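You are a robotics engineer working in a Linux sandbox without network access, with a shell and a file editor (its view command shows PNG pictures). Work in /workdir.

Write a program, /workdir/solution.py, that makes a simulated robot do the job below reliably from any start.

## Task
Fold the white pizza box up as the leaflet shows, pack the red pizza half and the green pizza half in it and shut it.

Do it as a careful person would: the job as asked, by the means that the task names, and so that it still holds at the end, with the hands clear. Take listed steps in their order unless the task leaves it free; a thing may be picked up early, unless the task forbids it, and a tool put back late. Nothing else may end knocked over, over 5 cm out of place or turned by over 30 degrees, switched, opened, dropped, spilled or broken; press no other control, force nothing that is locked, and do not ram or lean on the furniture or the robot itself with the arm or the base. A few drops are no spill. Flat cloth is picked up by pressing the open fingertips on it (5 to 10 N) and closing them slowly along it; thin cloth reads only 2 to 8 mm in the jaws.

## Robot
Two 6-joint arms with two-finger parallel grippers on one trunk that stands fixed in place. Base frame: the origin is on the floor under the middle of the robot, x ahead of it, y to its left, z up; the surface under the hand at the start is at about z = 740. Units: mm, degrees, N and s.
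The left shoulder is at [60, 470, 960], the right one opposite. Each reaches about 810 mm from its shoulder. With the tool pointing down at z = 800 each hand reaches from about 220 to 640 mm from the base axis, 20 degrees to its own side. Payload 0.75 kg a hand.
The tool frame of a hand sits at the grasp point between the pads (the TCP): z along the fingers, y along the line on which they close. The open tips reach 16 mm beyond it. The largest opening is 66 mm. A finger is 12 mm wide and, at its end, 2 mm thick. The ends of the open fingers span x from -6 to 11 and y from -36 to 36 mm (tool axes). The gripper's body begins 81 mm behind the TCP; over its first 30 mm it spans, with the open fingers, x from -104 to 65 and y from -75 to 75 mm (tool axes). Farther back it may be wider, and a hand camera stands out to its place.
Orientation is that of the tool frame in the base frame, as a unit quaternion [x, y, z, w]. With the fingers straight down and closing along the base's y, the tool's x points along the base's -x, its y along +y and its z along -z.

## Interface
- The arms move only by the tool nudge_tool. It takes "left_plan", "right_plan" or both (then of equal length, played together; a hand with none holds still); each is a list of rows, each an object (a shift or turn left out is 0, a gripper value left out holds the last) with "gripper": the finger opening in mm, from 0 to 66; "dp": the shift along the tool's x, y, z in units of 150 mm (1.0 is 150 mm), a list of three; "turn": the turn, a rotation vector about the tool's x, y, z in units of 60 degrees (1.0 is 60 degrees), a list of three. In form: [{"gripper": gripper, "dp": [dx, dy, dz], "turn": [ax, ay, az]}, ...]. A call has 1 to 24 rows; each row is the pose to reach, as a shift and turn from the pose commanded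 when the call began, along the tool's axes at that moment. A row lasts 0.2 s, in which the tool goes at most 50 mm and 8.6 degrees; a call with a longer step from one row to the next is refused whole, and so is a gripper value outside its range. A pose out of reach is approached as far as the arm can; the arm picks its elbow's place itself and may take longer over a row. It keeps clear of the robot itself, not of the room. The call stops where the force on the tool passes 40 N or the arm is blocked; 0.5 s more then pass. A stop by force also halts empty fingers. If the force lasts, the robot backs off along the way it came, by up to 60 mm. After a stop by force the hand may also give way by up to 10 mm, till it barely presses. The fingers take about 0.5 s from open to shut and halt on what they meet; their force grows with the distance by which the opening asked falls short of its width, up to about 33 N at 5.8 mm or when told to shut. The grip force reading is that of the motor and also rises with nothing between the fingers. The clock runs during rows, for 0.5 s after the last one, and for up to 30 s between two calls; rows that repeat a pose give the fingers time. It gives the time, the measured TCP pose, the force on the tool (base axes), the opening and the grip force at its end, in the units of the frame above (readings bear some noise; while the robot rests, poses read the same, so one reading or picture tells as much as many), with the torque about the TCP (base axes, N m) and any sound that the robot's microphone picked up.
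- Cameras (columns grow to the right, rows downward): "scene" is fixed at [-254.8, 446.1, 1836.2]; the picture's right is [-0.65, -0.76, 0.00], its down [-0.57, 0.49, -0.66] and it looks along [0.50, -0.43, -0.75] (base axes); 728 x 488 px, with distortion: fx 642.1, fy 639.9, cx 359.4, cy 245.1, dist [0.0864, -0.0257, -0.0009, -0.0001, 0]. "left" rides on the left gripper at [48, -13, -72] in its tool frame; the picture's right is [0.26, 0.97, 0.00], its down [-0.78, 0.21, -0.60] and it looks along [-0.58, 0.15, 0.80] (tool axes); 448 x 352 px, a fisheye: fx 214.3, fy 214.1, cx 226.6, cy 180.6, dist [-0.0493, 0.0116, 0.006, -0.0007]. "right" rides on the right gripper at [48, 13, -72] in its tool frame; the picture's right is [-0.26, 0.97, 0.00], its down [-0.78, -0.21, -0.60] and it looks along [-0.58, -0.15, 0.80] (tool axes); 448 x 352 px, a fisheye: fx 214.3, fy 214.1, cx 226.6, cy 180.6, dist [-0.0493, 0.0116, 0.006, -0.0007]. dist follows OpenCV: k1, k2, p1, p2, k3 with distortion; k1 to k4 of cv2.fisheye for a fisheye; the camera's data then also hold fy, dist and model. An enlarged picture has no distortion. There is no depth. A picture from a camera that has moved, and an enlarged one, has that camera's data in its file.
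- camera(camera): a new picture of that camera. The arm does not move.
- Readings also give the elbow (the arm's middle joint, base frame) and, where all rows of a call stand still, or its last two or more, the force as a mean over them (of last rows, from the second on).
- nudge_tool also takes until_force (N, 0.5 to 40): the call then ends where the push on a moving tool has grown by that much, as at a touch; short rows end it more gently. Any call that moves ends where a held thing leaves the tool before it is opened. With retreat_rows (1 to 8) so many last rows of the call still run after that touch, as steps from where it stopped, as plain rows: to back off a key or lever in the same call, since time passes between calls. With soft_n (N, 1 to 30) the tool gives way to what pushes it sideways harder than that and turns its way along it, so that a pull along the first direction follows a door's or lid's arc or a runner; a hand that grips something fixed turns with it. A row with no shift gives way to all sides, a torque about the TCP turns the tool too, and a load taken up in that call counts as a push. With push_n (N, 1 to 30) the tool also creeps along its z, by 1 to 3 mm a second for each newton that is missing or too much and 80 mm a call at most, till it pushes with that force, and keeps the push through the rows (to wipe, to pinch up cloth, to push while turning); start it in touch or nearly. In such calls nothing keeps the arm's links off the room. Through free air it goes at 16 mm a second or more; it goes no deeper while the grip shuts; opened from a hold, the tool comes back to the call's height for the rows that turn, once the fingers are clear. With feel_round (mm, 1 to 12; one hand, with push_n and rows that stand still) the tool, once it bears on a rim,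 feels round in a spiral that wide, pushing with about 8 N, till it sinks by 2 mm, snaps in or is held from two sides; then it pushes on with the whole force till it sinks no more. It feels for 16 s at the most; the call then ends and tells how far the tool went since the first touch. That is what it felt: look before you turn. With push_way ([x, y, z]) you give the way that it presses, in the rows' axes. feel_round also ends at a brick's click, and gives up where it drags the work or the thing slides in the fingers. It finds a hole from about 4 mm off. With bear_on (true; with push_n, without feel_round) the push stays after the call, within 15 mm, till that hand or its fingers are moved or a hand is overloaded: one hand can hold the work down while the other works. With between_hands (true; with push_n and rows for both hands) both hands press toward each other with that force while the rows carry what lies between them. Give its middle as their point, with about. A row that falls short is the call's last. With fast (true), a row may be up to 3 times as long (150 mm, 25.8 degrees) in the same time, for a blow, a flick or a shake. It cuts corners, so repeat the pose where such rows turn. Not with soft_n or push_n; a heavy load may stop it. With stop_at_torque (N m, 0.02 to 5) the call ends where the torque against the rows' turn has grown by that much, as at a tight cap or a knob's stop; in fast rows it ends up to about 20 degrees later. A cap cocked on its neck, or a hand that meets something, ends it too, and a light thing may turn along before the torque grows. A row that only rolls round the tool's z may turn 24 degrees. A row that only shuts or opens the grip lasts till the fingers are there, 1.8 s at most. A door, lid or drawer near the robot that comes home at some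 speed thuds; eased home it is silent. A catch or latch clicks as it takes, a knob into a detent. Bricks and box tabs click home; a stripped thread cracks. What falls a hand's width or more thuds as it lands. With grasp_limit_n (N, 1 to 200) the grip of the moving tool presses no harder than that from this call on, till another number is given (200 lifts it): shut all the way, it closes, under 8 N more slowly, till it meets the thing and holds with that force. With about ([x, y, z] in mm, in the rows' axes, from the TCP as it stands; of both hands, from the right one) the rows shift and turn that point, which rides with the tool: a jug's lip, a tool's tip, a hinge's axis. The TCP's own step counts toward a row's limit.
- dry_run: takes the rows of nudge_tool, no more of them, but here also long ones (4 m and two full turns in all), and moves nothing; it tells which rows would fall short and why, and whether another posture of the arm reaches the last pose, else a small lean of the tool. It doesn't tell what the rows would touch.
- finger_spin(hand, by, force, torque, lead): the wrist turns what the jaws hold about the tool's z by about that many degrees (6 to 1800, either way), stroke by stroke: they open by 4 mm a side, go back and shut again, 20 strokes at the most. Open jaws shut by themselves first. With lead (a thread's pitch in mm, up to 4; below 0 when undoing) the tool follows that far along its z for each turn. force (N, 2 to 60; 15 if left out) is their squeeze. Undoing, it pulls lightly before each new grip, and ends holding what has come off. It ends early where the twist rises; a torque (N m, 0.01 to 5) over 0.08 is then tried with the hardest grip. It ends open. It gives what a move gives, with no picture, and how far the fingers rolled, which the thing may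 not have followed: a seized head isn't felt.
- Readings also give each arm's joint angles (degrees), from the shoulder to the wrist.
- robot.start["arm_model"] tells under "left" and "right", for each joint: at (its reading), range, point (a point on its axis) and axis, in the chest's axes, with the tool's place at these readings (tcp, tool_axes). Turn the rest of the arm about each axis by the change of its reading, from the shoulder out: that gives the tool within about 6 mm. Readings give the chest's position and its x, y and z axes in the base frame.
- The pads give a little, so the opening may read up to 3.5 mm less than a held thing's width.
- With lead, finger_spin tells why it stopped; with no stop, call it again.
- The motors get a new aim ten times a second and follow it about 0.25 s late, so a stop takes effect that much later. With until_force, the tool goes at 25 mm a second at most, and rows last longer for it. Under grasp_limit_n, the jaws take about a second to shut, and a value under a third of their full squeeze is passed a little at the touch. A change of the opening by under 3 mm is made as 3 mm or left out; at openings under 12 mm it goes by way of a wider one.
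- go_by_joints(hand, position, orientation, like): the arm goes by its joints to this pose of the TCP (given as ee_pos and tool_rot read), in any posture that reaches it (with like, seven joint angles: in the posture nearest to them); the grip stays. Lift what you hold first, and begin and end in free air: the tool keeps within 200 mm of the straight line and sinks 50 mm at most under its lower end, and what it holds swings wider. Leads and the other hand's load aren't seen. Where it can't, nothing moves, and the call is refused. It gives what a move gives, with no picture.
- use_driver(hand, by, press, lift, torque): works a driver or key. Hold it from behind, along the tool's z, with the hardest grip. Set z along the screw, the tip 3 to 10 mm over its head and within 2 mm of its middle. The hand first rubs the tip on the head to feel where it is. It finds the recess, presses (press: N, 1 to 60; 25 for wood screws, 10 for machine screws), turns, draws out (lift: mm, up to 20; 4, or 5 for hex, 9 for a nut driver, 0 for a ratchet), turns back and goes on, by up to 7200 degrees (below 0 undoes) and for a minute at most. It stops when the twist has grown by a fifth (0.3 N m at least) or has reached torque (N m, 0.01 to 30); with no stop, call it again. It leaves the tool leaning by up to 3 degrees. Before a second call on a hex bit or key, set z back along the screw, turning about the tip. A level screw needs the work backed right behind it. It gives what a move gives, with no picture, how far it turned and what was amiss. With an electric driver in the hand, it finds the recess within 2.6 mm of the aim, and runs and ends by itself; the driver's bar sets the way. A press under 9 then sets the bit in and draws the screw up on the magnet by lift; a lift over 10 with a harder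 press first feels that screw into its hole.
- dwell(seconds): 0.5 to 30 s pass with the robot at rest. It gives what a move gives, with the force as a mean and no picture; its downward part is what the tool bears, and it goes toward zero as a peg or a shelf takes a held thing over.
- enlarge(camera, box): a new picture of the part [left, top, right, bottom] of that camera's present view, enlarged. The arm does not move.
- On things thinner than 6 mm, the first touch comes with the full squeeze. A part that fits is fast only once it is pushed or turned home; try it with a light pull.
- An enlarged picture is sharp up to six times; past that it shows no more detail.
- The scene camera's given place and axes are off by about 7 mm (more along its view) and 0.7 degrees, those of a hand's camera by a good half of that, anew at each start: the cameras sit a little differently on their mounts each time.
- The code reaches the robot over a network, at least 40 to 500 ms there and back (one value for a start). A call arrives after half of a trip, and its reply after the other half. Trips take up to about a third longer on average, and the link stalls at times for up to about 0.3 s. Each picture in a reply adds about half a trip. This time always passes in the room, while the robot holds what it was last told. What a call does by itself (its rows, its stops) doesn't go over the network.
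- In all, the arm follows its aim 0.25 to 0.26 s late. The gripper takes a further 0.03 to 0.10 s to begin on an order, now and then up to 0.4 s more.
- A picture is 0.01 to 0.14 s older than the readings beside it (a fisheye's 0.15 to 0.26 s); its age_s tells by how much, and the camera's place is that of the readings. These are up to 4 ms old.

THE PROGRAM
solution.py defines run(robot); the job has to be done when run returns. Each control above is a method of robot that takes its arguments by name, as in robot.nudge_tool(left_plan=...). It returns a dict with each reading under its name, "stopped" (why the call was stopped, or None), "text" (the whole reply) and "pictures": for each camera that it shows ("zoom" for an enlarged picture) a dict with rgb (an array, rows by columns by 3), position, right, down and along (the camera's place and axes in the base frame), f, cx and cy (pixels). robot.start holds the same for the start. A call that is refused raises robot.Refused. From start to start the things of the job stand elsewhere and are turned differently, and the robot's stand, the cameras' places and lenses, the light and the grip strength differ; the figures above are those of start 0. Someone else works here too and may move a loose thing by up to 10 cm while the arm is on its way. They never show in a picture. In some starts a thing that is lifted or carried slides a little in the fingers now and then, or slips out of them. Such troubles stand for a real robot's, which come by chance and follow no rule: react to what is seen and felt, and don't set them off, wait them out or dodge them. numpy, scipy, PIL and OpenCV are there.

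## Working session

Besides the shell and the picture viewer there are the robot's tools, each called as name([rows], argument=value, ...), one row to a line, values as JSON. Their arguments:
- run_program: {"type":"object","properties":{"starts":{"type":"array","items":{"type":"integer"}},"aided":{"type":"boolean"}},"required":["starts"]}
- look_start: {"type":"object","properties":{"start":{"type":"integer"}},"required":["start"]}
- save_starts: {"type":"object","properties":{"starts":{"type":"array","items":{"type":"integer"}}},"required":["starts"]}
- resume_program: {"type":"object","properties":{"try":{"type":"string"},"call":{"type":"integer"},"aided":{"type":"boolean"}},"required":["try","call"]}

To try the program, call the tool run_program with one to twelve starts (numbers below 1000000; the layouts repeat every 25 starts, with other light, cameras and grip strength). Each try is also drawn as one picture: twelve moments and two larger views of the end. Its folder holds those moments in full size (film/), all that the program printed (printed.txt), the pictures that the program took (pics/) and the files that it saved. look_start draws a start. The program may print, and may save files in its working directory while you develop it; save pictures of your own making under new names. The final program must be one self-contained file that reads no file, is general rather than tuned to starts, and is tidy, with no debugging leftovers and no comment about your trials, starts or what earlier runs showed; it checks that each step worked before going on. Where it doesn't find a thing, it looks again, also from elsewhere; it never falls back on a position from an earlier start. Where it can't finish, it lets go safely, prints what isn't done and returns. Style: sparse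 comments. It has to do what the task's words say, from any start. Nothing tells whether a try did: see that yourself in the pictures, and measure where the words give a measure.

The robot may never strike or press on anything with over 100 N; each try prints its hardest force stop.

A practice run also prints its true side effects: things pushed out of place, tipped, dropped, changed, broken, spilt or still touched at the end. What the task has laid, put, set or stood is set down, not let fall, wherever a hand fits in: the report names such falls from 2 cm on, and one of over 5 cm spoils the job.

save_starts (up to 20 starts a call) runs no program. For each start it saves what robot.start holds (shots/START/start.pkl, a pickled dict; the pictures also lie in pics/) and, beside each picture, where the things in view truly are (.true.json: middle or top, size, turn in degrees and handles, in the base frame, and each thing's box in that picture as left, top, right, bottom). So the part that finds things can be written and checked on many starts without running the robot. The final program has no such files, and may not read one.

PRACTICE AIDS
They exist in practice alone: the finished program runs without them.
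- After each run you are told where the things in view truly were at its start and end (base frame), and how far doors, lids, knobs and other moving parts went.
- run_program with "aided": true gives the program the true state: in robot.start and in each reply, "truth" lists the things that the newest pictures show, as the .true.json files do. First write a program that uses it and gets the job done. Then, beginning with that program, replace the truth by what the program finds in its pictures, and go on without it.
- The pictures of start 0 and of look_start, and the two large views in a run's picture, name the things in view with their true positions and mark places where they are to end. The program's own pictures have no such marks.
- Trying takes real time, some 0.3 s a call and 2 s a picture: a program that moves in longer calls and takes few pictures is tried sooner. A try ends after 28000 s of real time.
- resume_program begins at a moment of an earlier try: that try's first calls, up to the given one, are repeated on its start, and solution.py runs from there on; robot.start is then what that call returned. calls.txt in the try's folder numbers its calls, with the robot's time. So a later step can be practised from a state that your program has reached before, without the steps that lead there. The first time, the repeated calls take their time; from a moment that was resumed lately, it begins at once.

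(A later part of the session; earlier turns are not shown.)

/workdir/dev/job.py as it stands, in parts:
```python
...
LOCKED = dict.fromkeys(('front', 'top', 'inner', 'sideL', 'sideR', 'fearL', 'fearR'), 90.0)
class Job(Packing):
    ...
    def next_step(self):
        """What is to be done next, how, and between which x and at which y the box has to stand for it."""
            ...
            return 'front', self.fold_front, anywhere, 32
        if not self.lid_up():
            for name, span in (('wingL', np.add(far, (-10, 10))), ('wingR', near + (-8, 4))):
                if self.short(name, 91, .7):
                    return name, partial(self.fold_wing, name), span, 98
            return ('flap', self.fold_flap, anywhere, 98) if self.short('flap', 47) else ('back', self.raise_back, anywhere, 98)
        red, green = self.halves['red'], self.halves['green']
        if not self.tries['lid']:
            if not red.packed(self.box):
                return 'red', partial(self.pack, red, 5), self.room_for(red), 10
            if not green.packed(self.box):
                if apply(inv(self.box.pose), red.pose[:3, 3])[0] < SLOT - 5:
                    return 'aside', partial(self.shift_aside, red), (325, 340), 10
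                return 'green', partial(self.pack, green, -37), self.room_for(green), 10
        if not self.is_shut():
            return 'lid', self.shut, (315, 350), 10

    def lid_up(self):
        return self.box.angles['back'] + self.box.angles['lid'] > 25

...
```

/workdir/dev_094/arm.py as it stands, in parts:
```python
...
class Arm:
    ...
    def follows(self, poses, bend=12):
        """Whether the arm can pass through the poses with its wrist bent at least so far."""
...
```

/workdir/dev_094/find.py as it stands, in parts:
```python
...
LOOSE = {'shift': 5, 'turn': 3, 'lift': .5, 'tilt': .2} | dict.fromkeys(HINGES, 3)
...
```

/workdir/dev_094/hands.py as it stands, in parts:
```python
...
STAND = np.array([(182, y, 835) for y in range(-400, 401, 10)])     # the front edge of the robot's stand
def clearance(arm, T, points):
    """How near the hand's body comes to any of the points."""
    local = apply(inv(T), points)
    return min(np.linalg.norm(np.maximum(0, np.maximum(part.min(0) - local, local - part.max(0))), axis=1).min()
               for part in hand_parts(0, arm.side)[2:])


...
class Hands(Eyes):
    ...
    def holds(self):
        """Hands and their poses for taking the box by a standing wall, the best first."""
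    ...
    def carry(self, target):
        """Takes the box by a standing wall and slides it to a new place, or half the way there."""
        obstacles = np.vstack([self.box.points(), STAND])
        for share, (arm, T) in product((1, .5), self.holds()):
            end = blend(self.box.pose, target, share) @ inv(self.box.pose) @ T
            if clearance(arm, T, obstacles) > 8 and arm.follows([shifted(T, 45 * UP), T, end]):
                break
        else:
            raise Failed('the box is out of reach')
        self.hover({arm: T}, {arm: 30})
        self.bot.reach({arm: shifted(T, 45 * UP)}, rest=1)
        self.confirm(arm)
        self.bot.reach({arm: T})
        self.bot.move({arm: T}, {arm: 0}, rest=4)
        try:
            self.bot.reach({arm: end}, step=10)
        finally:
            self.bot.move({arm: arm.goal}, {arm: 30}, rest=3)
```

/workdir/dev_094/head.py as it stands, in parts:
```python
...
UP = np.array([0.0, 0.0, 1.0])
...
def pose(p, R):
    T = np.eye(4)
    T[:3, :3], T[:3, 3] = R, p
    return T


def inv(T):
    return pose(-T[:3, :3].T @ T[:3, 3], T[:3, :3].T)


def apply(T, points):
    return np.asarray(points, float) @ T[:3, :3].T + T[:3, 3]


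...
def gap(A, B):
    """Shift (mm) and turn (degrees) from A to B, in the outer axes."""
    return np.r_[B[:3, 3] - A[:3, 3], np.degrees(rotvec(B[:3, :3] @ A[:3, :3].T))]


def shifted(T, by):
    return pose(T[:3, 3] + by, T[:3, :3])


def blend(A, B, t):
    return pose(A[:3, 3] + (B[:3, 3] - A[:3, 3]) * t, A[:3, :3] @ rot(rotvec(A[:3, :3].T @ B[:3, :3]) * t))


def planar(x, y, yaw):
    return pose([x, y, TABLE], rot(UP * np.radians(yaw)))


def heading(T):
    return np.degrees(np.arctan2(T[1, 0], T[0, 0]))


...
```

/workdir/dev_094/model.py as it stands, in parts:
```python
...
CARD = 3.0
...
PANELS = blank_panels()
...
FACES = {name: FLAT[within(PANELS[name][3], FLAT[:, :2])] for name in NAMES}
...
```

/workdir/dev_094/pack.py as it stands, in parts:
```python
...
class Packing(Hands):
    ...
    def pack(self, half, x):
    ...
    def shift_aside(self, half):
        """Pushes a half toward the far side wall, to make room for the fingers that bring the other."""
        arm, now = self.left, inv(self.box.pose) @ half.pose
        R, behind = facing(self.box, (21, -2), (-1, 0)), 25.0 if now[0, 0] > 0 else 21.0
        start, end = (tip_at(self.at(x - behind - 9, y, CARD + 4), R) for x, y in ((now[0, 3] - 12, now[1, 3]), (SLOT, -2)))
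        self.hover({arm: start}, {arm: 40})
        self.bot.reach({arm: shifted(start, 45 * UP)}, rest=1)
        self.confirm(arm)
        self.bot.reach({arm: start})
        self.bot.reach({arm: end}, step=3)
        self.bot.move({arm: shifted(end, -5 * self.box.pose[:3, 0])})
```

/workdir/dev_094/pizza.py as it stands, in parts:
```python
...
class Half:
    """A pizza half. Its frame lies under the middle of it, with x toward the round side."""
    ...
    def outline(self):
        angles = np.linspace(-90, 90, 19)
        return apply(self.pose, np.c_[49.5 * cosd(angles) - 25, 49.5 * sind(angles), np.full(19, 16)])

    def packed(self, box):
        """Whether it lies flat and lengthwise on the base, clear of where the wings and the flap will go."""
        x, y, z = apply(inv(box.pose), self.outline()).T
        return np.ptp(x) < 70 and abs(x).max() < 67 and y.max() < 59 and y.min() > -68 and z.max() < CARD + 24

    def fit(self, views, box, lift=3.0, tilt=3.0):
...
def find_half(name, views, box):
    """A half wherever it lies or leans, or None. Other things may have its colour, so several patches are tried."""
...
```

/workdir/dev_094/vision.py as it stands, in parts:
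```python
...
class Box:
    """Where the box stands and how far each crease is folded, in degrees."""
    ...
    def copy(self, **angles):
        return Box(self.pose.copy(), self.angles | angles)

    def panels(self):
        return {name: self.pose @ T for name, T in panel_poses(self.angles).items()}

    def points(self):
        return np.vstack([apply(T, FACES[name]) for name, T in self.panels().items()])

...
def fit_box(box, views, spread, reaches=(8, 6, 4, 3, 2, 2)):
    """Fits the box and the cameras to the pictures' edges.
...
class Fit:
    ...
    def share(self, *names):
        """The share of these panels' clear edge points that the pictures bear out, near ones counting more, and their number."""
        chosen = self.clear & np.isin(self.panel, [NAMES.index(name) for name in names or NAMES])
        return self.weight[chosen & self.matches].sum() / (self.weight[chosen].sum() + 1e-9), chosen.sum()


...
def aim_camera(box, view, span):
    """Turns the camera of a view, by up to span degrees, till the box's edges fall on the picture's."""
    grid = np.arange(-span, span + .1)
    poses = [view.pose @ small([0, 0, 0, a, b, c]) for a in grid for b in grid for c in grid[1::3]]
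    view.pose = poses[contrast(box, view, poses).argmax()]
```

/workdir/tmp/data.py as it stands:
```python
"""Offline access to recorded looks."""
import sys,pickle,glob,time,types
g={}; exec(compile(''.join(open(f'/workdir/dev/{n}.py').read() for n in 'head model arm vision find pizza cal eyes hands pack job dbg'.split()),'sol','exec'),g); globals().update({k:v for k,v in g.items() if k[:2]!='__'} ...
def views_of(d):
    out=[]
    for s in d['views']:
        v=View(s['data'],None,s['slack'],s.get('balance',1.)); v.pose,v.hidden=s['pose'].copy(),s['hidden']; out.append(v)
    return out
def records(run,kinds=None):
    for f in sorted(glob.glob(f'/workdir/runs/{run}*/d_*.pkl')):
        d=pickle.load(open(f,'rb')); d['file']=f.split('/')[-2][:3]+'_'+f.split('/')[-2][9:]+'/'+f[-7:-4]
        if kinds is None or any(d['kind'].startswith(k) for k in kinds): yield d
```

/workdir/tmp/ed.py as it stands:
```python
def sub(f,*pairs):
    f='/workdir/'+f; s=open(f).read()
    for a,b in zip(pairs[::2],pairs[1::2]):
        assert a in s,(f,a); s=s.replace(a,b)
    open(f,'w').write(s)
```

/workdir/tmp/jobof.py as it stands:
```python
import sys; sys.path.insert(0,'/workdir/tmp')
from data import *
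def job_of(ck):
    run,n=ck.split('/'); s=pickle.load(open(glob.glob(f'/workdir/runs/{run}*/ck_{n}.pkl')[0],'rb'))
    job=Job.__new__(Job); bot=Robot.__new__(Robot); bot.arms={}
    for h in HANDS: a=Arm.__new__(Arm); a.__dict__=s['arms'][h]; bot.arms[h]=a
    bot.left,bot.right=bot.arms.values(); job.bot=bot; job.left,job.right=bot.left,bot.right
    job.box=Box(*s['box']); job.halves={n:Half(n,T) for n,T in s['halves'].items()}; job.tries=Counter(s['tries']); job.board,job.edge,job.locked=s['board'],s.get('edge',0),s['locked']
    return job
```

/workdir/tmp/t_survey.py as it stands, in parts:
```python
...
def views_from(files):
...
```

View /workdir/tmp/m.png

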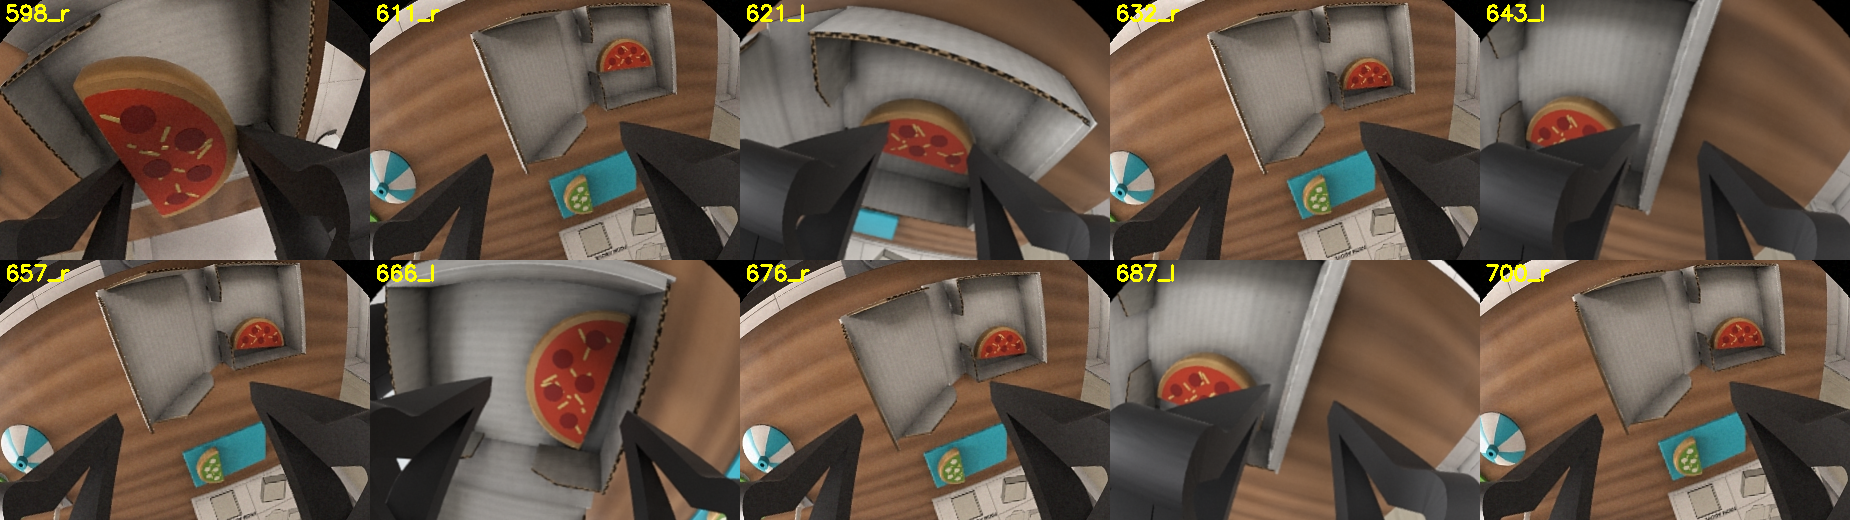

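```bash
cd /workdir && cat > tmp/t_slot.py <<'E'
import sys; sys.path.insert(0,'/workdir/tmp')
from data import *
import os
for w in (90,95,98,101):
    b=Box(np.eye(4),dict(back=87,lid=93,wingL=w,flap=86)); P=b.panels()
    F=apply(P['wingL'],FACES['wingL']+[0,0,1.5]); low=F[F[:,2]<19.3]
    print(w,'wing below pizza top: y',low[:,1].min().round(),low[:,1].max().round(),'x',low[:,0].min().round(1),low[:,0].max().round(1),'z',low[:,2].min().round(1))
print(apply(P['wingL'],[(*p,0) for p in PANELS['wingL'][3]]).round().tolist())
for run in sorted(os.listdir('/workdir/runs')):
    if run[:3] not in('093','084','081','078','075'): continue
    D=[d for d in records(run,('green','place')) if len(d['halves'])==2 and d['truth'] and d['after']['halves']]
    if not D: continue
    d=D[-1]; out=run
    for n in('red','green'):
        T=inv(d['truth'][0])@d['halves'][n]; o=Half(n,T).outline(); m=Half(n,inv(d['after']['box'][0])@d['after']['halves'][n]).outline()
        out+=' | x %.0f yaw %4.0f max %.0f(%.0f) y %.0f..%.0f'%(T[0,3],heading(T),abs(o[:,0]).max(),abs(m[:,0]).max(),o[:,1].min(),o[:,1].max())
    print(out)
E
OMP_NUM_THREADS=1 python3 tmp/t_slot.py
```

```text
90 wing below pizza top: y -39.0 37.0 x 70.7 70.7 z 10.6
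95 wing below pizza top: y -39.0 37.0 x 67.6 68.3 z 10.9
98 wing below pizza top: y -39.0 37.0 x 65.7 66.8 z 11.2
101 wing below pizza top: y -31.0 37.0 x 63.9 64.7 z 11.6
[[72.0, 50.0, 46.0], [65.0, 36.0, 10.0], [65.0, -25.0, 10.0], [67.0, -39.0, 18.0], [68.0, -51.0, 26.0], [69.0, -59.0, 32.0], [71.0, -63.0, 40.0], [72.0, -65.0, 46.0]]
075_start300 | x 36 yaw -178 max 63(63) y -51..48 | x -39 yaw    1 max 65(64) y -51..48
075_start304 | x 36 yaw    1 max 60(61) y -48..51 | x -35 yaw   -0 max 60(61) y -48..51
075_start310 | x 37 yaw    0 max 62(62) y -52..48 | x -36 yaw  180 max 60(59) y -49..51
075_start312 | x 35 yaw   -0 max 59(60) y -52..47 | x -36 yaw  180 max 61(59) y -56..43
075_start319 | x 36 yaw   -0 max 60(60) y -55..44 | x -37 yaw   -1 max 63(63) y -49..50
075_start323 | x 33 yaw    0 max 58(58) y -50..49 | x -35 yaw    1 max 61(60) y -52..47
081_start314 | x 36 yaw   -0 max 61(60) y -52..48 | x -36 yaw -180 max 61(59) y -52..48
081_start315 | x 34 yaw   -0 max 58(59) y -50..48 | x 217 yaw  -98 max 269(149) y -34..23
081_start316 | x 34 yaw   -0 max 59(59) y -50..48 | x -38 yaw   -0 max 63(63) y -48..50
081_start318 | x 35 yaw   -0 max 59(59) y -51..48 | x -35 yaw  180 max 60(58) y -53..46
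081_start320 | x 37 yaw    1 max 62(61) y -50..49 | x -38 yaw    1 max 64(63) y -51..48
081_start321 | x 35 yaw   -0 max 59(61) y -45..53 | x -29 yaw   -6 max 59(59) y -42..57
084_start405 | x 36 yaw    0 max 61(62) y -52..47 | x -35 yaw    0 max 60(61) y -47..52
084_start409 | x 36 yaw   -0 max 61(61) y -50..48 | x -35 yaw   -1 max 61(62) y -50..49
084_start410 | x 35 yaw    0 max 60(60) y -53..47 | x -37 yaw -180 max 62(61) y -49..51
084_start411 | x 33 yaw    1 max 57(59) y -49..50 | x -36 yaw    0 max 61(62) y -50..49
084_start415 | x 35 yaw   -0 max 60(60) y -53..45 | x -36 yaw  180 max 60(59) y -53..45
084_start416 | x 37 yaw    1 max 62(63) y -52..47 | x -38 yaw    1 max 64(63) y -49..50
084_start417 | x 35 yaw   -0 max 60(61) y -50..49 | x -36 yaw  180 max 61(59) y -51..48
084_start422 | x 35 yaw   -1 max 59(61) y -50..49 | x -36 yaw  179 max 60(59) y -54..45
084_start424 | x 35 yaw    0 max 59(60) y -48..51 | x -36 yaw -180 max 60(61) y -50..49
093_start600 | x 35 yaw -179 max 61(62) y -50..49 | x -37 yaw   -0 max 62(63) y -50..48
093_start603 | x 35 yaw    0 max 59(60) y -54..45 | x -35 yaw -178 max 60(58) y -54..45
093_start614 | x 34 yaw   -0 max 58(59) y -50..48 | x -37 yaw  180 max 62(60) y -52..46
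093_start618 | x 35 yaw   -0 max 60(60) y -48..51 | x -36 yaw  180 max 61(59) y -54..45
093_start620 | x 35 yaw    0 max 60(61) y -51..48 | x -39 yaw    1 max 65(65) y -50..49
093_start621 | x 35 yaw   -0 max 59(60) y -51..49 | x -36 yaw  180 max 61(60) y -58..42
093_start623 | x 32 yaw    1 max 56(58) y -51..47 | x -36 yaw    1 max 62(61) y -52..47
```

```bash
cd /workdir && cat > tmp/t_700.py <<'E'
import sys; sys.path.insert(0,'/workdir/tmp')
from t_survey import *
r='/workdir/runs/094_start700/pics/'
for n,x in ((611,300),(632,335),(657,330),(676,330),(700,330)):
    L=max(f for f in glob.glob(r+'*_left.png') if int(os.path.basename(f)[:3])<n)
    V=views_from([L,r+f'{n}_right.png',r+'000_scene.png'])[:2]
    best=None
    for x in (300,315,330,345):
        box=Box(planar(x,10,0),LOCKED|dict(back=41,lid=4,wingL=93,wingR=93,flap=55,bearL=88,bearR=90)); W=[copy(v) for v in V]
        for v in W: aim_camera(box,v,9)
        f=fit_box(box,W,{k:v for k,v in LOOSE.items() if k not in LOCKED})
        if not best or f.share()[0]>best[0]: best=f.share()[0],box,W
    s,box,W=best; h=find_half('red',W,box); T=inv(box.pose)@h.pose; o=Half('red',T).outline()
    print(n,round(s,2),box.pose[:2,3],'half',T[:3,3],'%.1f'%heading(T),'tilt %.0f'%np.degrees(np.arccos(min(1,T[2,2]))),round(h.share,2),o.min(0),o.max(0))
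E
OMP_NUM_THREADS=1 python3 tmp/t_700.py
```

```text
611 0.81 [318.1  11.3] half [ 3.9 -4.9  2.3] 177.2 tilt 0 1.0 [-20.6 -55.6  18.2] [31.3 43.3 18.3]
632 0.84 [305.5  12.8] half [38.4 -0.6  3. ] 171.3 tilt 0 0.99 [ 13.6 -53.3  18.9] [70.6 45.1 19. ]
657 0.86 [300.   11.6] half [38.2 -1.7  3. ] 172.7 tilt 0 0.99 [ 13.5 -54.   19. ] [69.3 44.6 19. ]
676 0.81 [302.4  10.5] half [35.5  1.5  2.8] 172.1 tilt 0 0.99 [ 10.8 -50.9  18.7] [67.  47.5 18.8]
700 0.79 [329.9  11. ] half [35.5  1.   3. ] 172.6 tilt 0 0.99 [ 10.8 -51.3  18.9] [66.6 47.3 19. ]
```

```bash
cd /workdir && python3 - <<'E'
import sys; sys.path.insert(0,'tmp')
from ed import sub
sub('dev/pizza.py','''        """Whether it lies flat and lengthwise on the base, clear of where the wings and the flap will go."""
        x, y, z = apply(inv(box.pose), self.outline()).T
        return np.ptp(x) < 70 and abs(x).max() < 67 and y.max() < 59 and y.min() > -68 and z.max() < CARD + 24
''','''        """Whether it lies flat on the base."""
        return (abs(apply(inv(box.pose), self.outline())) < [78, 68, CARD + 24]).all()

    def askew(self, box):
        """Whether it lies crosswise, or where the flap will go while there is still room for the fingers beside it."""
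        x, y, _ = apply(inv(box.pose), self.outline()).T
        return np.ptp(x) > 70 or y.max() > 59 and abs(x).max() < 45
''')
sub('dev/job.py','''            if not red.packed(self.box):
''','''            if not red.packed(self.box) or red.askew(self.box) and not green.packed(self.box):
''')
sub('dev/pack.py',"else 21.0","else 23.0")
E
grep -n "packed" dev/*.py | cut -c1-170; sed -n '/def shift_aside/,$p' dev/pack.py | head -6
```

```text
dev/eyes.py:115:            if all(half and (place or half.packed(self.box)) for half in found.values()):
dev/job.py:267:            if not red.packed(self.box) or red.askew(self.box) and not green.packed(self.box):
dev/job.py:269:            if not green.packed(self.box):
dev/job.py:330:        packed = [name for name, half in self.halves.items() if self.tries['lid'] or half.packed(self.box)]
dev/job.py:331:        parts = {'folding the box': self.lid_up(), 'clicking the tabs home': self.locked, 'packing the red half': 'red' in packed,
dev/job.py:332:                 'packing the green half': 'green' in packed, 'shutting the box': self.is_shut()}
dev/job.py:345:    print(f'Not done: {", ".join(job.undone())}.' if job.undone() else 'The box is folded, packed and shut.')
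dev/lab.py:72:              *([gap(job.box.pose,h.pose)[[0,1,5]].round() for h in job.halves.values() if h.pose[0,3]<450 or not h.packed(job.box) and h.name==name] if nam
dev/pizza.py:26:    def packed(self, box):
    def shift_aside(self, half):
        """Pushes a half toward the far side wall, to make room for the fingers that bring the other."""
        arm, now = self.left, inv(self.box.pose) @ half.pose
        R, behind = facing(self.box, (21, -2), (-1, 0)), 25.0 if now[0, 0] > 0 else 23.0
        start, end = (tip_at(self.at(x - behind - 9, y, CARD + 4), R) for x, y in ((now[0, 3] - 12, now[1, 3]), (SLOT, -2)))
        self.hover({arm: start}, {arm: 40})
```

```bash
cd /workdir && python3 - <<'E'
import sys; sys.path.insert(0,'tmp')
from ed import sub
sub('dev/hands.py','''        obstacles = np.vstack([self.box.points(), STAND])
        for share''','''        obstacles, spare = np.vstack([self.box.points(), STAND]), np.array([7, 0, 0])
        for share''',
'''            if clearance(arm, T, obstacles) > 8 and arm.follows([shifted(T, 45 * UP), T, end]):
''','''            way = [shifted(T, 45 * UP + spare), shifted(T, spare), shifted(end, spare)]
            if clearance(arm, T, obstacles) > 8 and arm.follows(way):
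''')
E
./mk; (OMP_NUM_THREADS=1 timeout 500 python3 fake.py 17 0 > tmp/o0.txt 2>&1 & OMP_NUM_THREADS=1 timeout 500 python3 fake.py 19 10 > tmp/o1.txt 2>&1; wait); tail -n 6 tmp/o0.txt | cut -c1-400;  tail -n 6 tmp/o1.txt | cut -c1-400
```

```text
layout 17
  ** fold_ear:1512 left q5<12 left q5<16
layout 0
   plan FETCH red right lean 38 side 2 twist 5 x up -0.62
layout 19
  ** fold_ear:1512 left q5<16 left q5<12
  ** fold_ear:1515 left q5<12
  ** turn_up:1258<fold_panel:1282<fold_wing:1609 gap 8 cam-f+
layout 10
   plan FETCH green right lean 44 side 2 twist 0 x up -0.69
```

```bash
cd /workdir && cat > tmp/t_carry.py <<'E'
import sys,os; sys.path.insert(0,'/workdir/tmp')
from jobof import *
n=0
for f in sorted(glob.glob('/workdir/runs/08[14]*/ck_*.pkl')+glob.glob('/workdir/runs/093*/ck_*.pkl')):
    name=f.split('/')[-2]+'/'+f.split('_')[-1][:-4]
    job=job_of(name)
    if job.box.angles['sideL']<=60 or job.lid_up() and not job.halves: continue
    step=job.next_step()
    if not step: continue
    _,_,(low,high),y=step; target=planar((low+high)/2,y,0); off=abs(gap(job.box.pose,target))
    if not(off[0]>(high-low)/2 or off[1]>12 or off[5]>4): continue
    res=[]; obstacles=np.vstack([job.box.points(),STAND])
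    for s in (0,7):
        spare=np.array([s,0,0]); got=None
        for k,(share,(arm,T)) in enumerate(product((1,.5),job.holds())):
            end=blend(job.box.pose,target,share)@inv(job.box.pose)@T
            if clearance(arm,T,obstacles)>8 and arm.follows([shifted(T,45*UP+spare),shifted(T,spare),shifted(end,spare)]): got=(k,arm.hand); break
        res.append(got)
    n+=1
    if res[0]!=res[1] or not res[0] or res[0][0]: print(name,res,'sideL %.0f'%job.box.angles['sideL'])
print(n)
E
OMP_NUM_THREADS=1 python3 tmp/t_carry.py 2>&1 | tail -20
```

```text
081_start315/19 [(0, 'left'), (2, 'left')] sideL 75
081_start316/19 [(2, 'left'), (2, 'left')] sideL 76
081_start316/8 [(0, 'left'), (4, 'left')] sideL 78
081_start320/21 [(0, 'left'), (2, 'left')] sideL 76
084_start411/19 [(0, 'left'), (2, 'left')] sideL 76
084_start415/13 [(2, 'left'), (2, 'left')] sideL 75
084_start415/21 [(2, 'left'), (2, 'left')] sideL 74
084_start416/19 [(2, 'left'), (2, 'left')] sideL 73
084_start416/8 [(0, 'left'), (4, 'left')] sideL 78
084_start422/10 [(0, 'left'), (4, 'left')] sideL 77
084_start422/21 [(2, 'left'), (2, 'left')] sideL 74
093_start620/21 [(0, 'left'), (2, 'left')] sideL 75
194
```

```bash
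cd /workdir && ./mk final && python3 tmp/unused.py; grep -n "open(\|pickle\|truth" solution.py; cp solution.py final_097.py; rm -rf dev_097; cp -r dev dev_097; python3 -c "import solution"
```

```text
unused def run 1811
1821 lines; longest 130 0 over 130
```

run_program(starts=[816,817,822,800,805,815,820,802,804,818,821,823])

```text
start 816: the program ran to its end; ended at 1431 s after 710 calls; force stops 0; side effects: none; picture: runs/097_start816/film.png
truly, at the start (base frame, mm): white pizza box middle [335.0, 128.0, 741.0], turned -171.0 degrees; red pizza half middle [557.0, 82.0, 756.0], turned 89.0 degrees; white pizza box inside top [335.0, 126.0, 743.0], turned -171.0 degrees; green pizza half middle [555.0, -8.0, 756.0], turned -91.0 degrees; white pizza box lid middle [362.0, -49.0, 741.0], turned to -0.0 degrees (shut 90.0, open 0.0); white pizza box right lid wing middle [275.0, -65.0, 741.0], turned to 0.0 degrees (shut 90.0, open 0.0); white pizza box lid flap middle [375.0, -130.0, 741.0], turned to 0.0 degrees (shut 90.0, open 0.0); white pizza box back wall middle [349.0, 37.0, 741.0], turned to -0.0 degrees (shut 90.0, open 0.0); white pizza box left lid wing middle [450.0, -38.0, 741.0], turned to 0.0 degrees (shut 90.0, open 0.0); white pizza box right back ear middle [251.0, 22.0, 741.0], turned to 0.0 degrees (shut 90.0, open 0.0); white pizza box left back ear middle [447.0, 52.0, 741.0], turned to 0.0 degrees (shut 90.0, open 0.0); white pizza box right side middle [237.0, 113.0, 741.0], turned to -0.0 degrees (shut 90.0, open 0.0); white pizza box left front ear middle [419.0, 236.0, 741.0], turned to -0.0 degrees (shut 90.0, open 0.0); white pizza box inner wall middle [314.0, 269.0, 741.0], turned to 0.0 degrees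 (shut 90.0, open 0.0); white pizza box wall top middle [317.0, 244.0, 741.0], turned to -0.0 degrees (shut 90.0, open 0.0); white pizza box left side middle [433.0, 143.0, 741.0], turned to -0.0 degrees (shut 90.0, open 0.0)
truly, at the end (base frame, mm): white pizza box middle [330.0, 10.0, 741.0], turned 179.0 degrees; white pizza box inside top [330.0, 8.0, 743.0], turned 179.0 degrees; white pizza box wall top middle [331.0, 76.0, 787.0], turned to 88.5 degrees (shut 90.0, open 0.0); white pizza box lid flap middle [331.0, 67.0, 771.0], turned to 87.4 degrees (shut 90.0, open 0.0); white pizza box lid middle [330.0, 2.0, 788.0], turned to 91.9 degrees (shut 90.0, open 0.0); white pizza box front wall middle [331.0, 79.0, 764.0], turned to 89.3 degrees (shut 90.0, open 0.0); white pizza box inner wall middle [331.0, 72.0, 764.0], turned to 90.6 degrees (shut 90.0, open 0.0); white pizza box right lid wing middle [260.0, 6.0, 771.0], turned to 94.8 degrees (shut 90.0, open 0.0); white pizza box back wall middle [330.0, -61.0, 764.0], turned to 87.1 degrees (shut 90.0, open 0.0); white pizza box left side middle [406.0, 9.0, 764.0], turned to 91.4 degrees (shut 90.0, open 0.0); white pizza box right side middle [254.0, 10.0, 764.0], turned to 89.1 degrees (shut 90.0, open 0.0); parasol canopy middle [348.0, -385.0, 760.0], turned -90.0 degrees; toy serving board middle [554.0, 41.0, 744.0], turned -92.0 degrees; parasol pole middle [493.0, -410.0, 806.0], turned -90.0 degrees; peg strip middle [493.0, -410.0, 748.0], turned 90.0 degrees; pizza box leaflet middle [737.0, 36.0, 873.0], turned -91.0 degrees
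truly, parts that move: white pizza box lid turns from 90 (shut) to 0 (open) degrees: -0 at the start, -0.1 to 91.9 on the way, 91.9 at the end; white pizza box right lid wing turns from 90 (shut) to 0 (open) degrees: 0 at the start, 0 to 160.3 on the way, 94.8 at the end; white pizza box lid flap turns from 90 (shut) to 0 (open) degrees: 0 at the start, 0 to 105.5 on the way, 87.4 at the end; white pizza box back wall turns from 90 (shut) to 0 (open) degrees: -0 at the start, -0.5 to 90.6 on the way, 87.1 at the end; white pizza box left lid wing turns from 90 (shut) to 0 (open) degrees: 0 at the start, 0 to 168.4 on the way, 98.3 at the end; white pizza box right back ear turns from 90 (shut) to 0 (open) degrees: 0 at the start, -66.9 to 158.7 on the way, 89.3 at the end; white pizza box left back ear turns from 90 (shut) to 0 (open) degrees: 0 at the start, -74.8 to 154.5 on the way, 89.4 at the end; white pizza box right side turns from 90 (shut) to 0 (open) degrees: -0 at the start, -0 to 157.1 on the way, 89.1 at the end
The box is folded, packed and shut.

start 817: the program ran to its end; ended at 1073 s after 643 calls; force stops 0; side effects: none; picture: runs/097_start817/film.png
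truly, at the start (base frame, mm): white pizza box middle [319.0, -1.0, 741.0], turned -173.0 degrees; red pizza half middle [545.0, 131.0, 756.0], turned 94.0 degrees; white pizza box inside top [319.0, -3.0, 743.0], turned -173.0 degrees; green pizza half middle [551.0, 41.0, 756.0], turned -86.0 degrees; white pizza box back wall middle [330.0, -92.0, 741.0], turned to -0.0 degrees (shut 90.0, open 0.0); white pizza box lid middle [341.0, -178.0, 741.0], turned to -0.0 degrees (shut 90.0, open 0.0); white pizza box left back ear middle [428.0, -79.0, 741.0], turned to 0.0 degrees (shut 90.0, open 0.0); white pizza box right back ear middle [232.0, -104.0, 741.0], turned to 0.0 degrees (shut 90.0, open 0.0); white pizza box left lid wing middle [430.0, -169.0, 741.0], turned to 0.0 degrees (shut 90.0, open 0.0); white pizza box right lid wing middle [254.0, -192.0, 741.0], turned to 0.0 degrees (shut 90.0, open 0.0); white pizza box left side middle [417.0, 12.0, 741.0], turned to -0.0 degrees (shut 90.0, open 0.0); white pizza box right side middle [220.0, -14.0, 741.0], turned to -0.0 degrees (shut 90.0, open 0.0); white pizza box lid flap middle [352.0, -259.0, 741.0], turned to 0.0 degrees (shut 90.0, open 0.0); white pizza box inner wall middle [300.0, 141.0, 741.0], turned to 0.0 degrees (shut 90.0, open 0.0); white pizza box wall top middle [303.0, 116.0, 741.0], turned to -0.0 degrees (shut 90.0, open 0.0); white pizza box front wall middle [307.0, 90.0, 741.0], turned to -0.0 degrees (shut 90.0, open 0.0)
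truly, at the end (base frame, mm): white pizza box middle [329.0, 7.0, 741.0], turned 180.0 degrees; white pizza box inside top [329.0, 6.0, 743.0], turned 180.0 degrees; white pizza box wall top middle [329.0, 73.0, 787.0], turned to 88.7 degrees (shut 90.0, open 0.0); white pizza box lid flap middle [329.0, 65.0, 770.0], turned to 87.1 degrees (shut 90.0, open 0.0); white pizza box lid middle [329.0, 0.0, 787.0], turned to 92.3 degrees (shut 90.0, open 0.0); white pizza box front wall middle [329.0, 77.0, 764.0], turned to 89.3 degrees (shut 90.0, open 0.0); white pizza box inner wall middle [329.0, 69.0, 764.0], turned to 90.4 degrees (shut 90.0, open 0.0); white pizza box right lid wing middle [258.0, 4.0, 770.0], turned to 93.0 degrees (shut 90.0, open 0.0); white pizza box back wall middle [328.0, -63.0, 764.0], turned to 87.2 degrees (shut 90.0, open 0.0); white pizza box left side middle [405.0, 7.0, 764.0], turned to 91.5 degrees (shut 90.0, open 0.0); white pizza box right side middle [252.0, 8.0, 764.0], turned to 89.1 degrees (shut 90.0, open 0.0); parasol canopy middle [348.0, -385.0, 760.0], turned -90.0 degrees; toy serving board middle [549.0, 78.0, 744.0], turned -86.0 degrees; parasol pole middle [493.0, -410.0, 806.0], turned -90.0 degrees; peg strip middle [493.0, -410.0, 748.0], turned 90.0 degrees; pizza box leaflet middle [745.0, 75.0, 873.0], turned -88.0 degrees
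truly, parts that move: white pizza box back wall turns from 90 (shut) to 0 (open) degrees: -0 at the start, -0.6 to 90.6 on the way, 87.2 at the end; white pizza box lid turns from 90 (shut) to 0 (open) degrees: -0 at the start, -0.1 to 92.3 on the way, 92.3 at the end; white pizza box left back ear turns from 90 (shut) to 0 (open) degrees: 0 at the start, -72.4 to 152.9 on the way, 89.5 at the end; white pizza box right back ear turns from 90 (shut) to 0 (open) degrees: 0 at the start, -66.9 to 154.9 on the way, 89.3 at the end; white pizza box left lid wing turns from 90 (shut) to 0 (open) degrees: 0 at the start, 0 to 166.6 on the way, 96.9 at the end; white pizza box right lid wing turns from 90 (shut) to 0 (open) degrees: 0 at the start, 0 to 157.3 on the way, 93 at the end; white pizza box left side turns from 90 (shut) to 0 (open) degrees: -0 at the start, -0 to 158.8 on the way, 91.5 at the end; white pizza box right side turns from 90 (shut) to 0 (open) degrees: -0 at the start, -0 to 157.1 on the way, 89.1 at the end
The box is folded, packed and shut.

start 822: the program ran to its end; ended at 1164 s after 725 calls; force stops 0; side effects: none; picture: runs/097_start822/film.png
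truly, at the start (base frame, mm): white pizza box middle [336.0, 144.0, 741.0], turned 156.0 degrees; red pizza half middle [543.0, 122.0, 756.0], turned 100.0 degrees; white pizza box inside top [335.0, 142.0, 743.0], turned 156.0 degrees; green pizza half middle [558.0, 33.0, 756.0], turned -80.0 degrees; white pizza box left lid wing middle [343.0, -58.0, 741.0], turned to 0.0 degrees (shut 90.0, open 0.0); white pizza box left back ear middle [389.0, 20.0, 741.0], turned to 0.0 degrees (shut 90.0, open 0.0); white pizza box inner wall middle [394.0, 274.0, 741.0], turned to -0.0 degrees (shut 90.0, open 0.0); white pizza box wall top middle [384.0, 251.0, 741.0], turned to -0.0 degrees (shut 90.0, open 0.0); white pizza box lid middle [263.0, -19.0, 741.0], turned to -0.0 degrees (shut 90.0, open 0.0); white pizza box front wall middle [373.0, 227.0, 741.0], turned to -0.0 degrees (shut 90.0, open 0.0); white pizza box right front ear middle [284.0, 270.0, 741.0], turned to -0.0 degrees (shut 90.0, open 0.0); white pizza box back wall middle [298.0, 60.0, 741.0], turned to -0.0 degrees (shut 90.0, open 0.0); white pizza box lid flap middle [229.0, -94.0, 741.0], turned to 0.0 degrees (shut 90.0, open 0.0); white pizza box left side middle [426.0, 103.0, 741.0], turned to -0.0 degrees (shut 90.0, open 0.0); white pizza box left front ear middle [465.0, 189.0, 741.0], turned to -0.0 degrees (shut 90.0, open 0.0); white pizza box right lid wing middle [180.0, 15.0, 741.0], turned to 0.0 degrees (shut 90.0, open 0.0)
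truly, at the end (base frame, mm): white pizza box middle [329.0, 9.0, 741.0], turned 179.0 degrees; white pizza box inside top [329.0, 7.0, 743.0], turned 179.0 degrees; white pizza box wall top middle [330.0, 75.0, 787.0], turned to 88.4 degrees (shut 90.0, open 0.0); white pizza box lid flap middle [330.0, 67.0, 771.0], turned to 87.7 degrees (shut 90.0, open 0.0); white pizza box lid middle [329.0, 2.0, 788.0], turned to 91.6 degrees (shut 90.0, open 0.0); white pizza box front wall middle [330.0, 79.0, 764.0], turned to 89.3 degrees (shut 90.0, open 0.0); white pizza box inner wall middle [330.0, 71.0, 764.0], turned to 90.7 degrees (shut 90.0, open 0.0); white pizza box right front ear middle [282.0, 76.0, 764.0], turned to 89.6 degrees (shut 90.0, open 0.0); white pizza box right lid wing middle [259.0, 6.0, 771.0], turned to 96.4 degrees (shut 90.0, open 0.0); white pizza box back wall middle [328.0, -61.0, 764.0], turned to 87.1 degrees (shut 90.0, open 0.0); white pizza box left side middle [405.0, 8.0, 764.0], turned to 91.5 degrees (shut 90.0, open 0.0); white pizza box right side middle [252.0, 10.0, 764.0], turned to 89.1 degrees (shut 90.0, open 0.0); toy serving board middle [552.0, 65.0, 744.0], turned -80.0 degrees; parasol canopy middle [348.0, -435.0, 760.0], turned -90.0 degrees; parasol pole middle [493.0, -460.0, 806.0], turned -90.0 degrees; peg strip middle [493.0, -460.0, 748.0], turned 90.0 degrees
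truly, parts that move: white pizza box left lid wing turns from 90 (shut) to 0 (open) degrees: 0 at the start, 0 to 157 on the way, 91.2 at the end; white pizza box left back ear turns from 90 (shut) to 0 (open) degrees: 0 at the start, -74.8 to 152.6 on the way, 89.4 at the end; white pizza box inner wall turns from 90 (shut) to 0 (open) degrees: -0 at the start, -0 to 109.1 on the way, 90.7 at the end; white pizza box wall top turns from 90 (shut) to 0 (open) degrees: -0 at the start, -0 to 98 on the way, 88.4 at the end; white pizza box lid turns from 90 (shut) to 0 (open) degrees: -0 at the start, -0.2 to 91.6 on the way, 91.6 at the end; white pizza box front wall turns from 90 (shut) to 0 (open) degrees: -0 at the start, -0 to 90.3 on the way, 89.3 at the end; white pizza box right front ear turns from 90 (shut) to 0 (open) degrees: -0 at the start, -69.3 to 159.5 on the way, 89.6 at the end; white pizza box back wall turns from 90 (shut) to 0 (open) degrees: -0 at the start, -0.6 to 90.6 on the way, 87.1 at the end
The box is folded, packed and shut.

start 800: the program ran to its end; ended at 1135 s after 678 calls; force stops 0; side effects: none; picture: runs/097_start800/film.png
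truly, at the start (base frame, mm): white pizza box middle [352.0, 75.0, 741.0], turned 160.0 degrees; red pizza half middle [593.0, -29.0, 756.0], turned 91.0 degrees; white pizza box inside top [351.0, 73.0, 743.0], turned 160.0 degrees; green pizza half middle [594.0, -119.0, 756.0], turned -89.0 degrees; white pizza box front wall middle [384.0, 160.0, 741.0], turned to -0.0 degrees (shut 90.0, open 0.0); white pizza box wall top middle [393.0, 185.0, 741.0], turned to -0.0 degrees (shut 90.0, open 0.0); white pizza box inner wall middle [402.0, 209.0, 741.0], turned to 0.0 degrees (shut 90.0, open 0.0); white pizza box right front ear middle [292.0, 197.0, 741.0], turned to -0.0 degrees (shut 90.0, open 0.0); white pizza box left front ear middle [478.0, 128.0, 741.0], turned to -0.0 degrees (shut 90.0, open 0.0); white pizza box left lid wing middle [372.0, -126.0, 741.0], turned to 0.0 degrees (shut 90.0, open 0.0); white pizza box lid middle [290.0, -92.0, 741.0], turned to -0.0 degrees (shut 90.0, open 0.0); white pizza box right side middle [259.0, 109.0, 741.0], turned to -0.0 degrees (shut 90.0, open 0.0); white pizza box left side middle [445.0, 40.0, 741.0], turned to -0.0 degrees (shut 90.0, open 0.0); white pizza box left back ear middle [413.0, -45.0, 741.0], turned to 0.0 degrees (shut 90.0, open 0.0); white pizza box back wall middle [320.0, -11.0, 741.0], turned to -0.0 degrees (shut 90.0, open 0.0); white pizza box lid flap middle [261.0, -169.0, 741.0], turned to 0.0 degrees (shut 90.0, open 0.0)
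truly, at the end (base frame, mm): white pizza box middle [334.0, 16.0, 741.0], turned -180.0 degrees; white pizza box inside top [334.0, 15.0, 743.0], turned -180.0 degrees; white pizza box wall top middle [333.0, 82.0, 787.0], turned to 88.8 degrees (shut 90.0, open 0.0); white pizza box lid flap middle [334.0, 74.0, 772.0], turned to 88.0 degrees (shut 90.0, open 0.0); white pizza box lid middle [334.0, 9.0, 788.0], turned to 91.2 degrees (shut 90.0, open 0.0); white pizza box front wall middle [333.0, 86.0, 764.0], turned to 89.3 degrees (shut 90.0, open 0.0); white pizza box inner wall middle [334.0, 79.0, 764.0], turned to 90.3 degrees (shut 90.0, open 0.0); white pizza box right lid wing middle [263.0, 12.0, 772.0], turned to 95.3 degrees (shut 90.0, open 0.0); white pizza box back wall middle [334.0, -54.0, 764.0], turned to 87.1 degrees (shut 90.0, open 0.0); white pizza box left side middle [410.0, 17.0, 764.0], turned to 91.3 degrees (shut 90.0, open 0.0); white pizza box right side middle [257.0, 16.0, 764.0], turned to 90.1 degrees (shut 90.0, open 0.0); toy serving board middle [585.0, -66.0, 744.0], turned -89.0 degrees; parasol canopy middle [398.0, -435.0, 760.0], turned -90.0 degrees; parasol pole middle [543.0, -460.0, 806.0], turned -90.0 degrees; peg strip middle [543.0, -460.0, 748.0], turned 90.0 degrees
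truly, parts that move: white pizza box front wall turns from 90 (shut) to 0 (open) degrees: -0 at the start, -0 to 90.6 on the way, 89.3 at the end; white pizza box wall top turns from 90 (shut) to 0 (open) degrees: -0 at the start, -0 to 99.3 on the way, 88.8 at the end; white pizza box inner wall turns from 90 (shut) to 0 (open) degrees: 0 at the start, 0 to 109.2 on the way, 90.3 at the end; white pizza box right front ear turns from 90 (shut) to 0 (open) degrees: -0 at the start, -67.7 to 156.7 on the way, 89.6 at the end; white pizza box left front ear turns from 90 (shut) to 0 (open) degrees: -0 at the start, -75.4 to 153.7 on the way, 89.6 at the end; white pizza box left lid wing turns from 90 (shut) to 0 (open) degrees: 0 at the start, 0 to 172 on the way, 100.5 at the end; white pizza box lid turns from 90 (shut) to 0 (open) degrees: -0 at the start, -0.2 to 91.2 on the way, 91.2 at the end; white pizza box right side turns from 90 (shut) to 0 (open) degrees: -0 at the start, -0 to 157.3 on the way, 90.1 at the end
The box is folded, packed and shut.

start 805: the program ran to its end; ended at 1188 s after 695 calls; force stops 0; side effects: none; picture: runs/097_start805/film.png
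truly, at the start (base frame, mm): white pizza box middle [385.0, -11.0, 741.0], turned -175.0 degrees; red pizza half middle [587.0, 28.0, 756.0], turned 97.0 degrees; white pizza box inside top [386.0, -13.0, 743.0], turned -175.0 degrees; green pizza half middle [598.0, -61.0, 756.0], turned -83.0 degrees; white pizza box inner wall middle [374.0, 132.0, 741.0], turned to 0.0 degrees (shut 90.0, open 0.0); white pizza box wall top middle [376.0, 106.0, 741.0], turned to -0.0 degrees (shut 90.0, open 0.0); white pizza box front wall middle [378.0, 81.0, 741.0], turned to -0.0 degrees (shut 90.0, open 0.0); white pizza box right front ear middle [279.0, 75.0, 741.0], turned to -0.0 degrees (shut 90.0, open 0.0); white pizza box left front ear middle [477.0, 91.0, 741.0], turned to -0.0 degrees (shut 90.0, open 0.0); white pizza box right side middle [287.0, -19.0, 741.0], turned to -0.0 degrees (shut 90.0, open 0.0); white pizza box left side middle [484.0, -3.0, 741.0], turned to -0.0 degrees (shut 90.0, open 0.0); parasol canopy middle [398.0, -535.0, 760.0], turned -90.0 degrees; white pizza box back wall middle [393.0, -102.0, 741.0], turned to -0.0 degrees (shut 90.0, open 0.0); white pizza box right back ear middle [294.0, -110.0, 741.0], turned to 0.0 degrees (shut 90.0, open 0.0); white pizza box left back ear middle [491.0, -94.0, 741.0], turned to 0.0 degrees (shut 90.0, open 0.0); toy serving board middle [593.0, -17.0, 744.0], turned -83.0 degrees
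truly, at the end (base frame, mm): white pizza box middle [328.0, 9.0, 741.0], turned 178.0 degrees; white pizza box inside top [328.0, 7.0, 743.0], turned 178.0 degrees; white pizza box wall top middle [330.0, 75.0, 787.0], turned to 89.1 degrees (shut 90.0, open 0.0); white pizza box lid flap middle [330.0, 67.0, 772.0], turned to 87.9 degrees (shut 90.0, open 0.0); white pizza box lid middle [328.0, 2.0, 788.0], turned to 91.3 degrees (shut 90.0, open 0.0); white pizza box front wall middle [330.0, 79.0, 764.0], turned to 89.3 degrees (shut 90.0, open 0.0); white pizza box right lid wing middle [257.0, 7.0, 772.0], turned to 93.6 degrees (shut 90.0, open 0.0); white pizza box back wall middle [326.0, -61.0, 764.0], turned to 87.1 degrees (shut 90.0, open 0.0); white pizza box right side middle [251.0, 11.0, 764.0], turned to 89.2 degrees (shut 90.0, open 0.0); white pizza box left side middle [404.0, 7.0, 764.0], turned to 91.6 degrees (shut 90.0, open 0.0); toy serving board middle [591.0, -19.0, 744.0], turned -83.0 degrees; parasol canopy middle [398.0, -535.0, 760.0], turned -90.0 degrees
truly, parts that move: white pizza box inner wall turns from 90 (shut) to 0 (open) degrees: 0 at the start, 0 to 109.4 on the way, 90 at the end; white pizza box wall top turns from 90 (shut) to 0 (open) degrees: -0 at the start, -0 to 98.5 on the way, 89.1 at the end; white pizza box front wall turns from 90 (shut) to 0 (open) degrees: -0 at the start, -0 to 90.1 on the way, 89.3 at the end; white pizza box right front ear turns from 90 (shut) to 0 (open) degrees: -0 at the start, -63.9 to 158 on the way, 89.6 at the end; white pizza box left front ear turns from 90 (shut) to 0 (open) degrees: -0 at the start, -75.8 to 153.5 on the way, 89.6 at the end; white pizza box right side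 turns from 90 (shut) to 0 (open) degrees: -0 at the start, -0 to 156.2 on the way, 89.2 at the end; white pizza box left side turns from 90 (shut) to 0 (open) degrees: -0 at the start, -0 to 159.8 on the way, 91.6 at the end; white pizza box back wall turns from 90 (shut) to 0 (open) degrees: -0 at the start, -0.6 to 90.6 on the way, 87.1 at the end
front: the edge did not come up
The box is folded, packed and shut.

start 815: the program ran to its end; ended at 1191 s after 684 calls; force stops 0; side effects: none; picture: runs/097_start815/film.png
truly, at the start (base frame, mm): white pizza box middle [343.0, 12.0, 741.0], turned 167.0 degrees; red pizza half middle [564.0, 89.0, 756.0], turned 81.0 degrees; white pizza box inside top [343.0, 11.0, 743.0], turned 167.0 degrees; green pizza half middle [550.0, 0.0, 756.0], turned -99.0 degrees; white pizza box inner wall middle [375.0, 152.0, 741.0], turned to 0.0 degrees (shut 90.0, open 0.0); white pizza box wall top middle [369.0, 127.0, 741.0], turned to -0.0 degrees (shut 90.0, open 0.0); white pizza box front wall middle [364.0, 102.0, 741.0], turned to -0.0 degrees (shut 90.0, open 0.0); white pizza box left front ear middle [461.0, 82.0, 741.0], turned to -0.0 degrees (shut 90.0, open 0.0); white pizza box right front ear middle [268.0, 126.0, 741.0], turned to -0.0 degrees (shut 90.0, open 0.0); white pizza box back wall middle [323.0, -77.0, 741.0], turned to -0.0 degrees (shut 90.0, open 0.0); white pizza box right back ear middle [227.0, -55.0, 741.0], turned to 0.0 degrees (shut 90.0, open 0.0); white pizza box right lid wing middle [217.0, -145.0, 741.0], turned to 0.0 degrees (shut 90.0, open 0.0); white pizza box lid middle [304.0, -162.0, 741.0], turned to -0.0 degrees (shut 90.0, open 0.0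); white pizza box right side middle [247.0, 34.0, 741.0], turned to -0.0 degrees (shut 90.0, open 0.0); white pizza box left back ear middle [420.0, -98.0, 741.0], turned to 0.0 degrees (shut 90.0, open 0.0); white pizza box left lid wing middle [390.0, -184.0, 741.0], turned to 0.0 degrees (shut 90.0, open 0.0)
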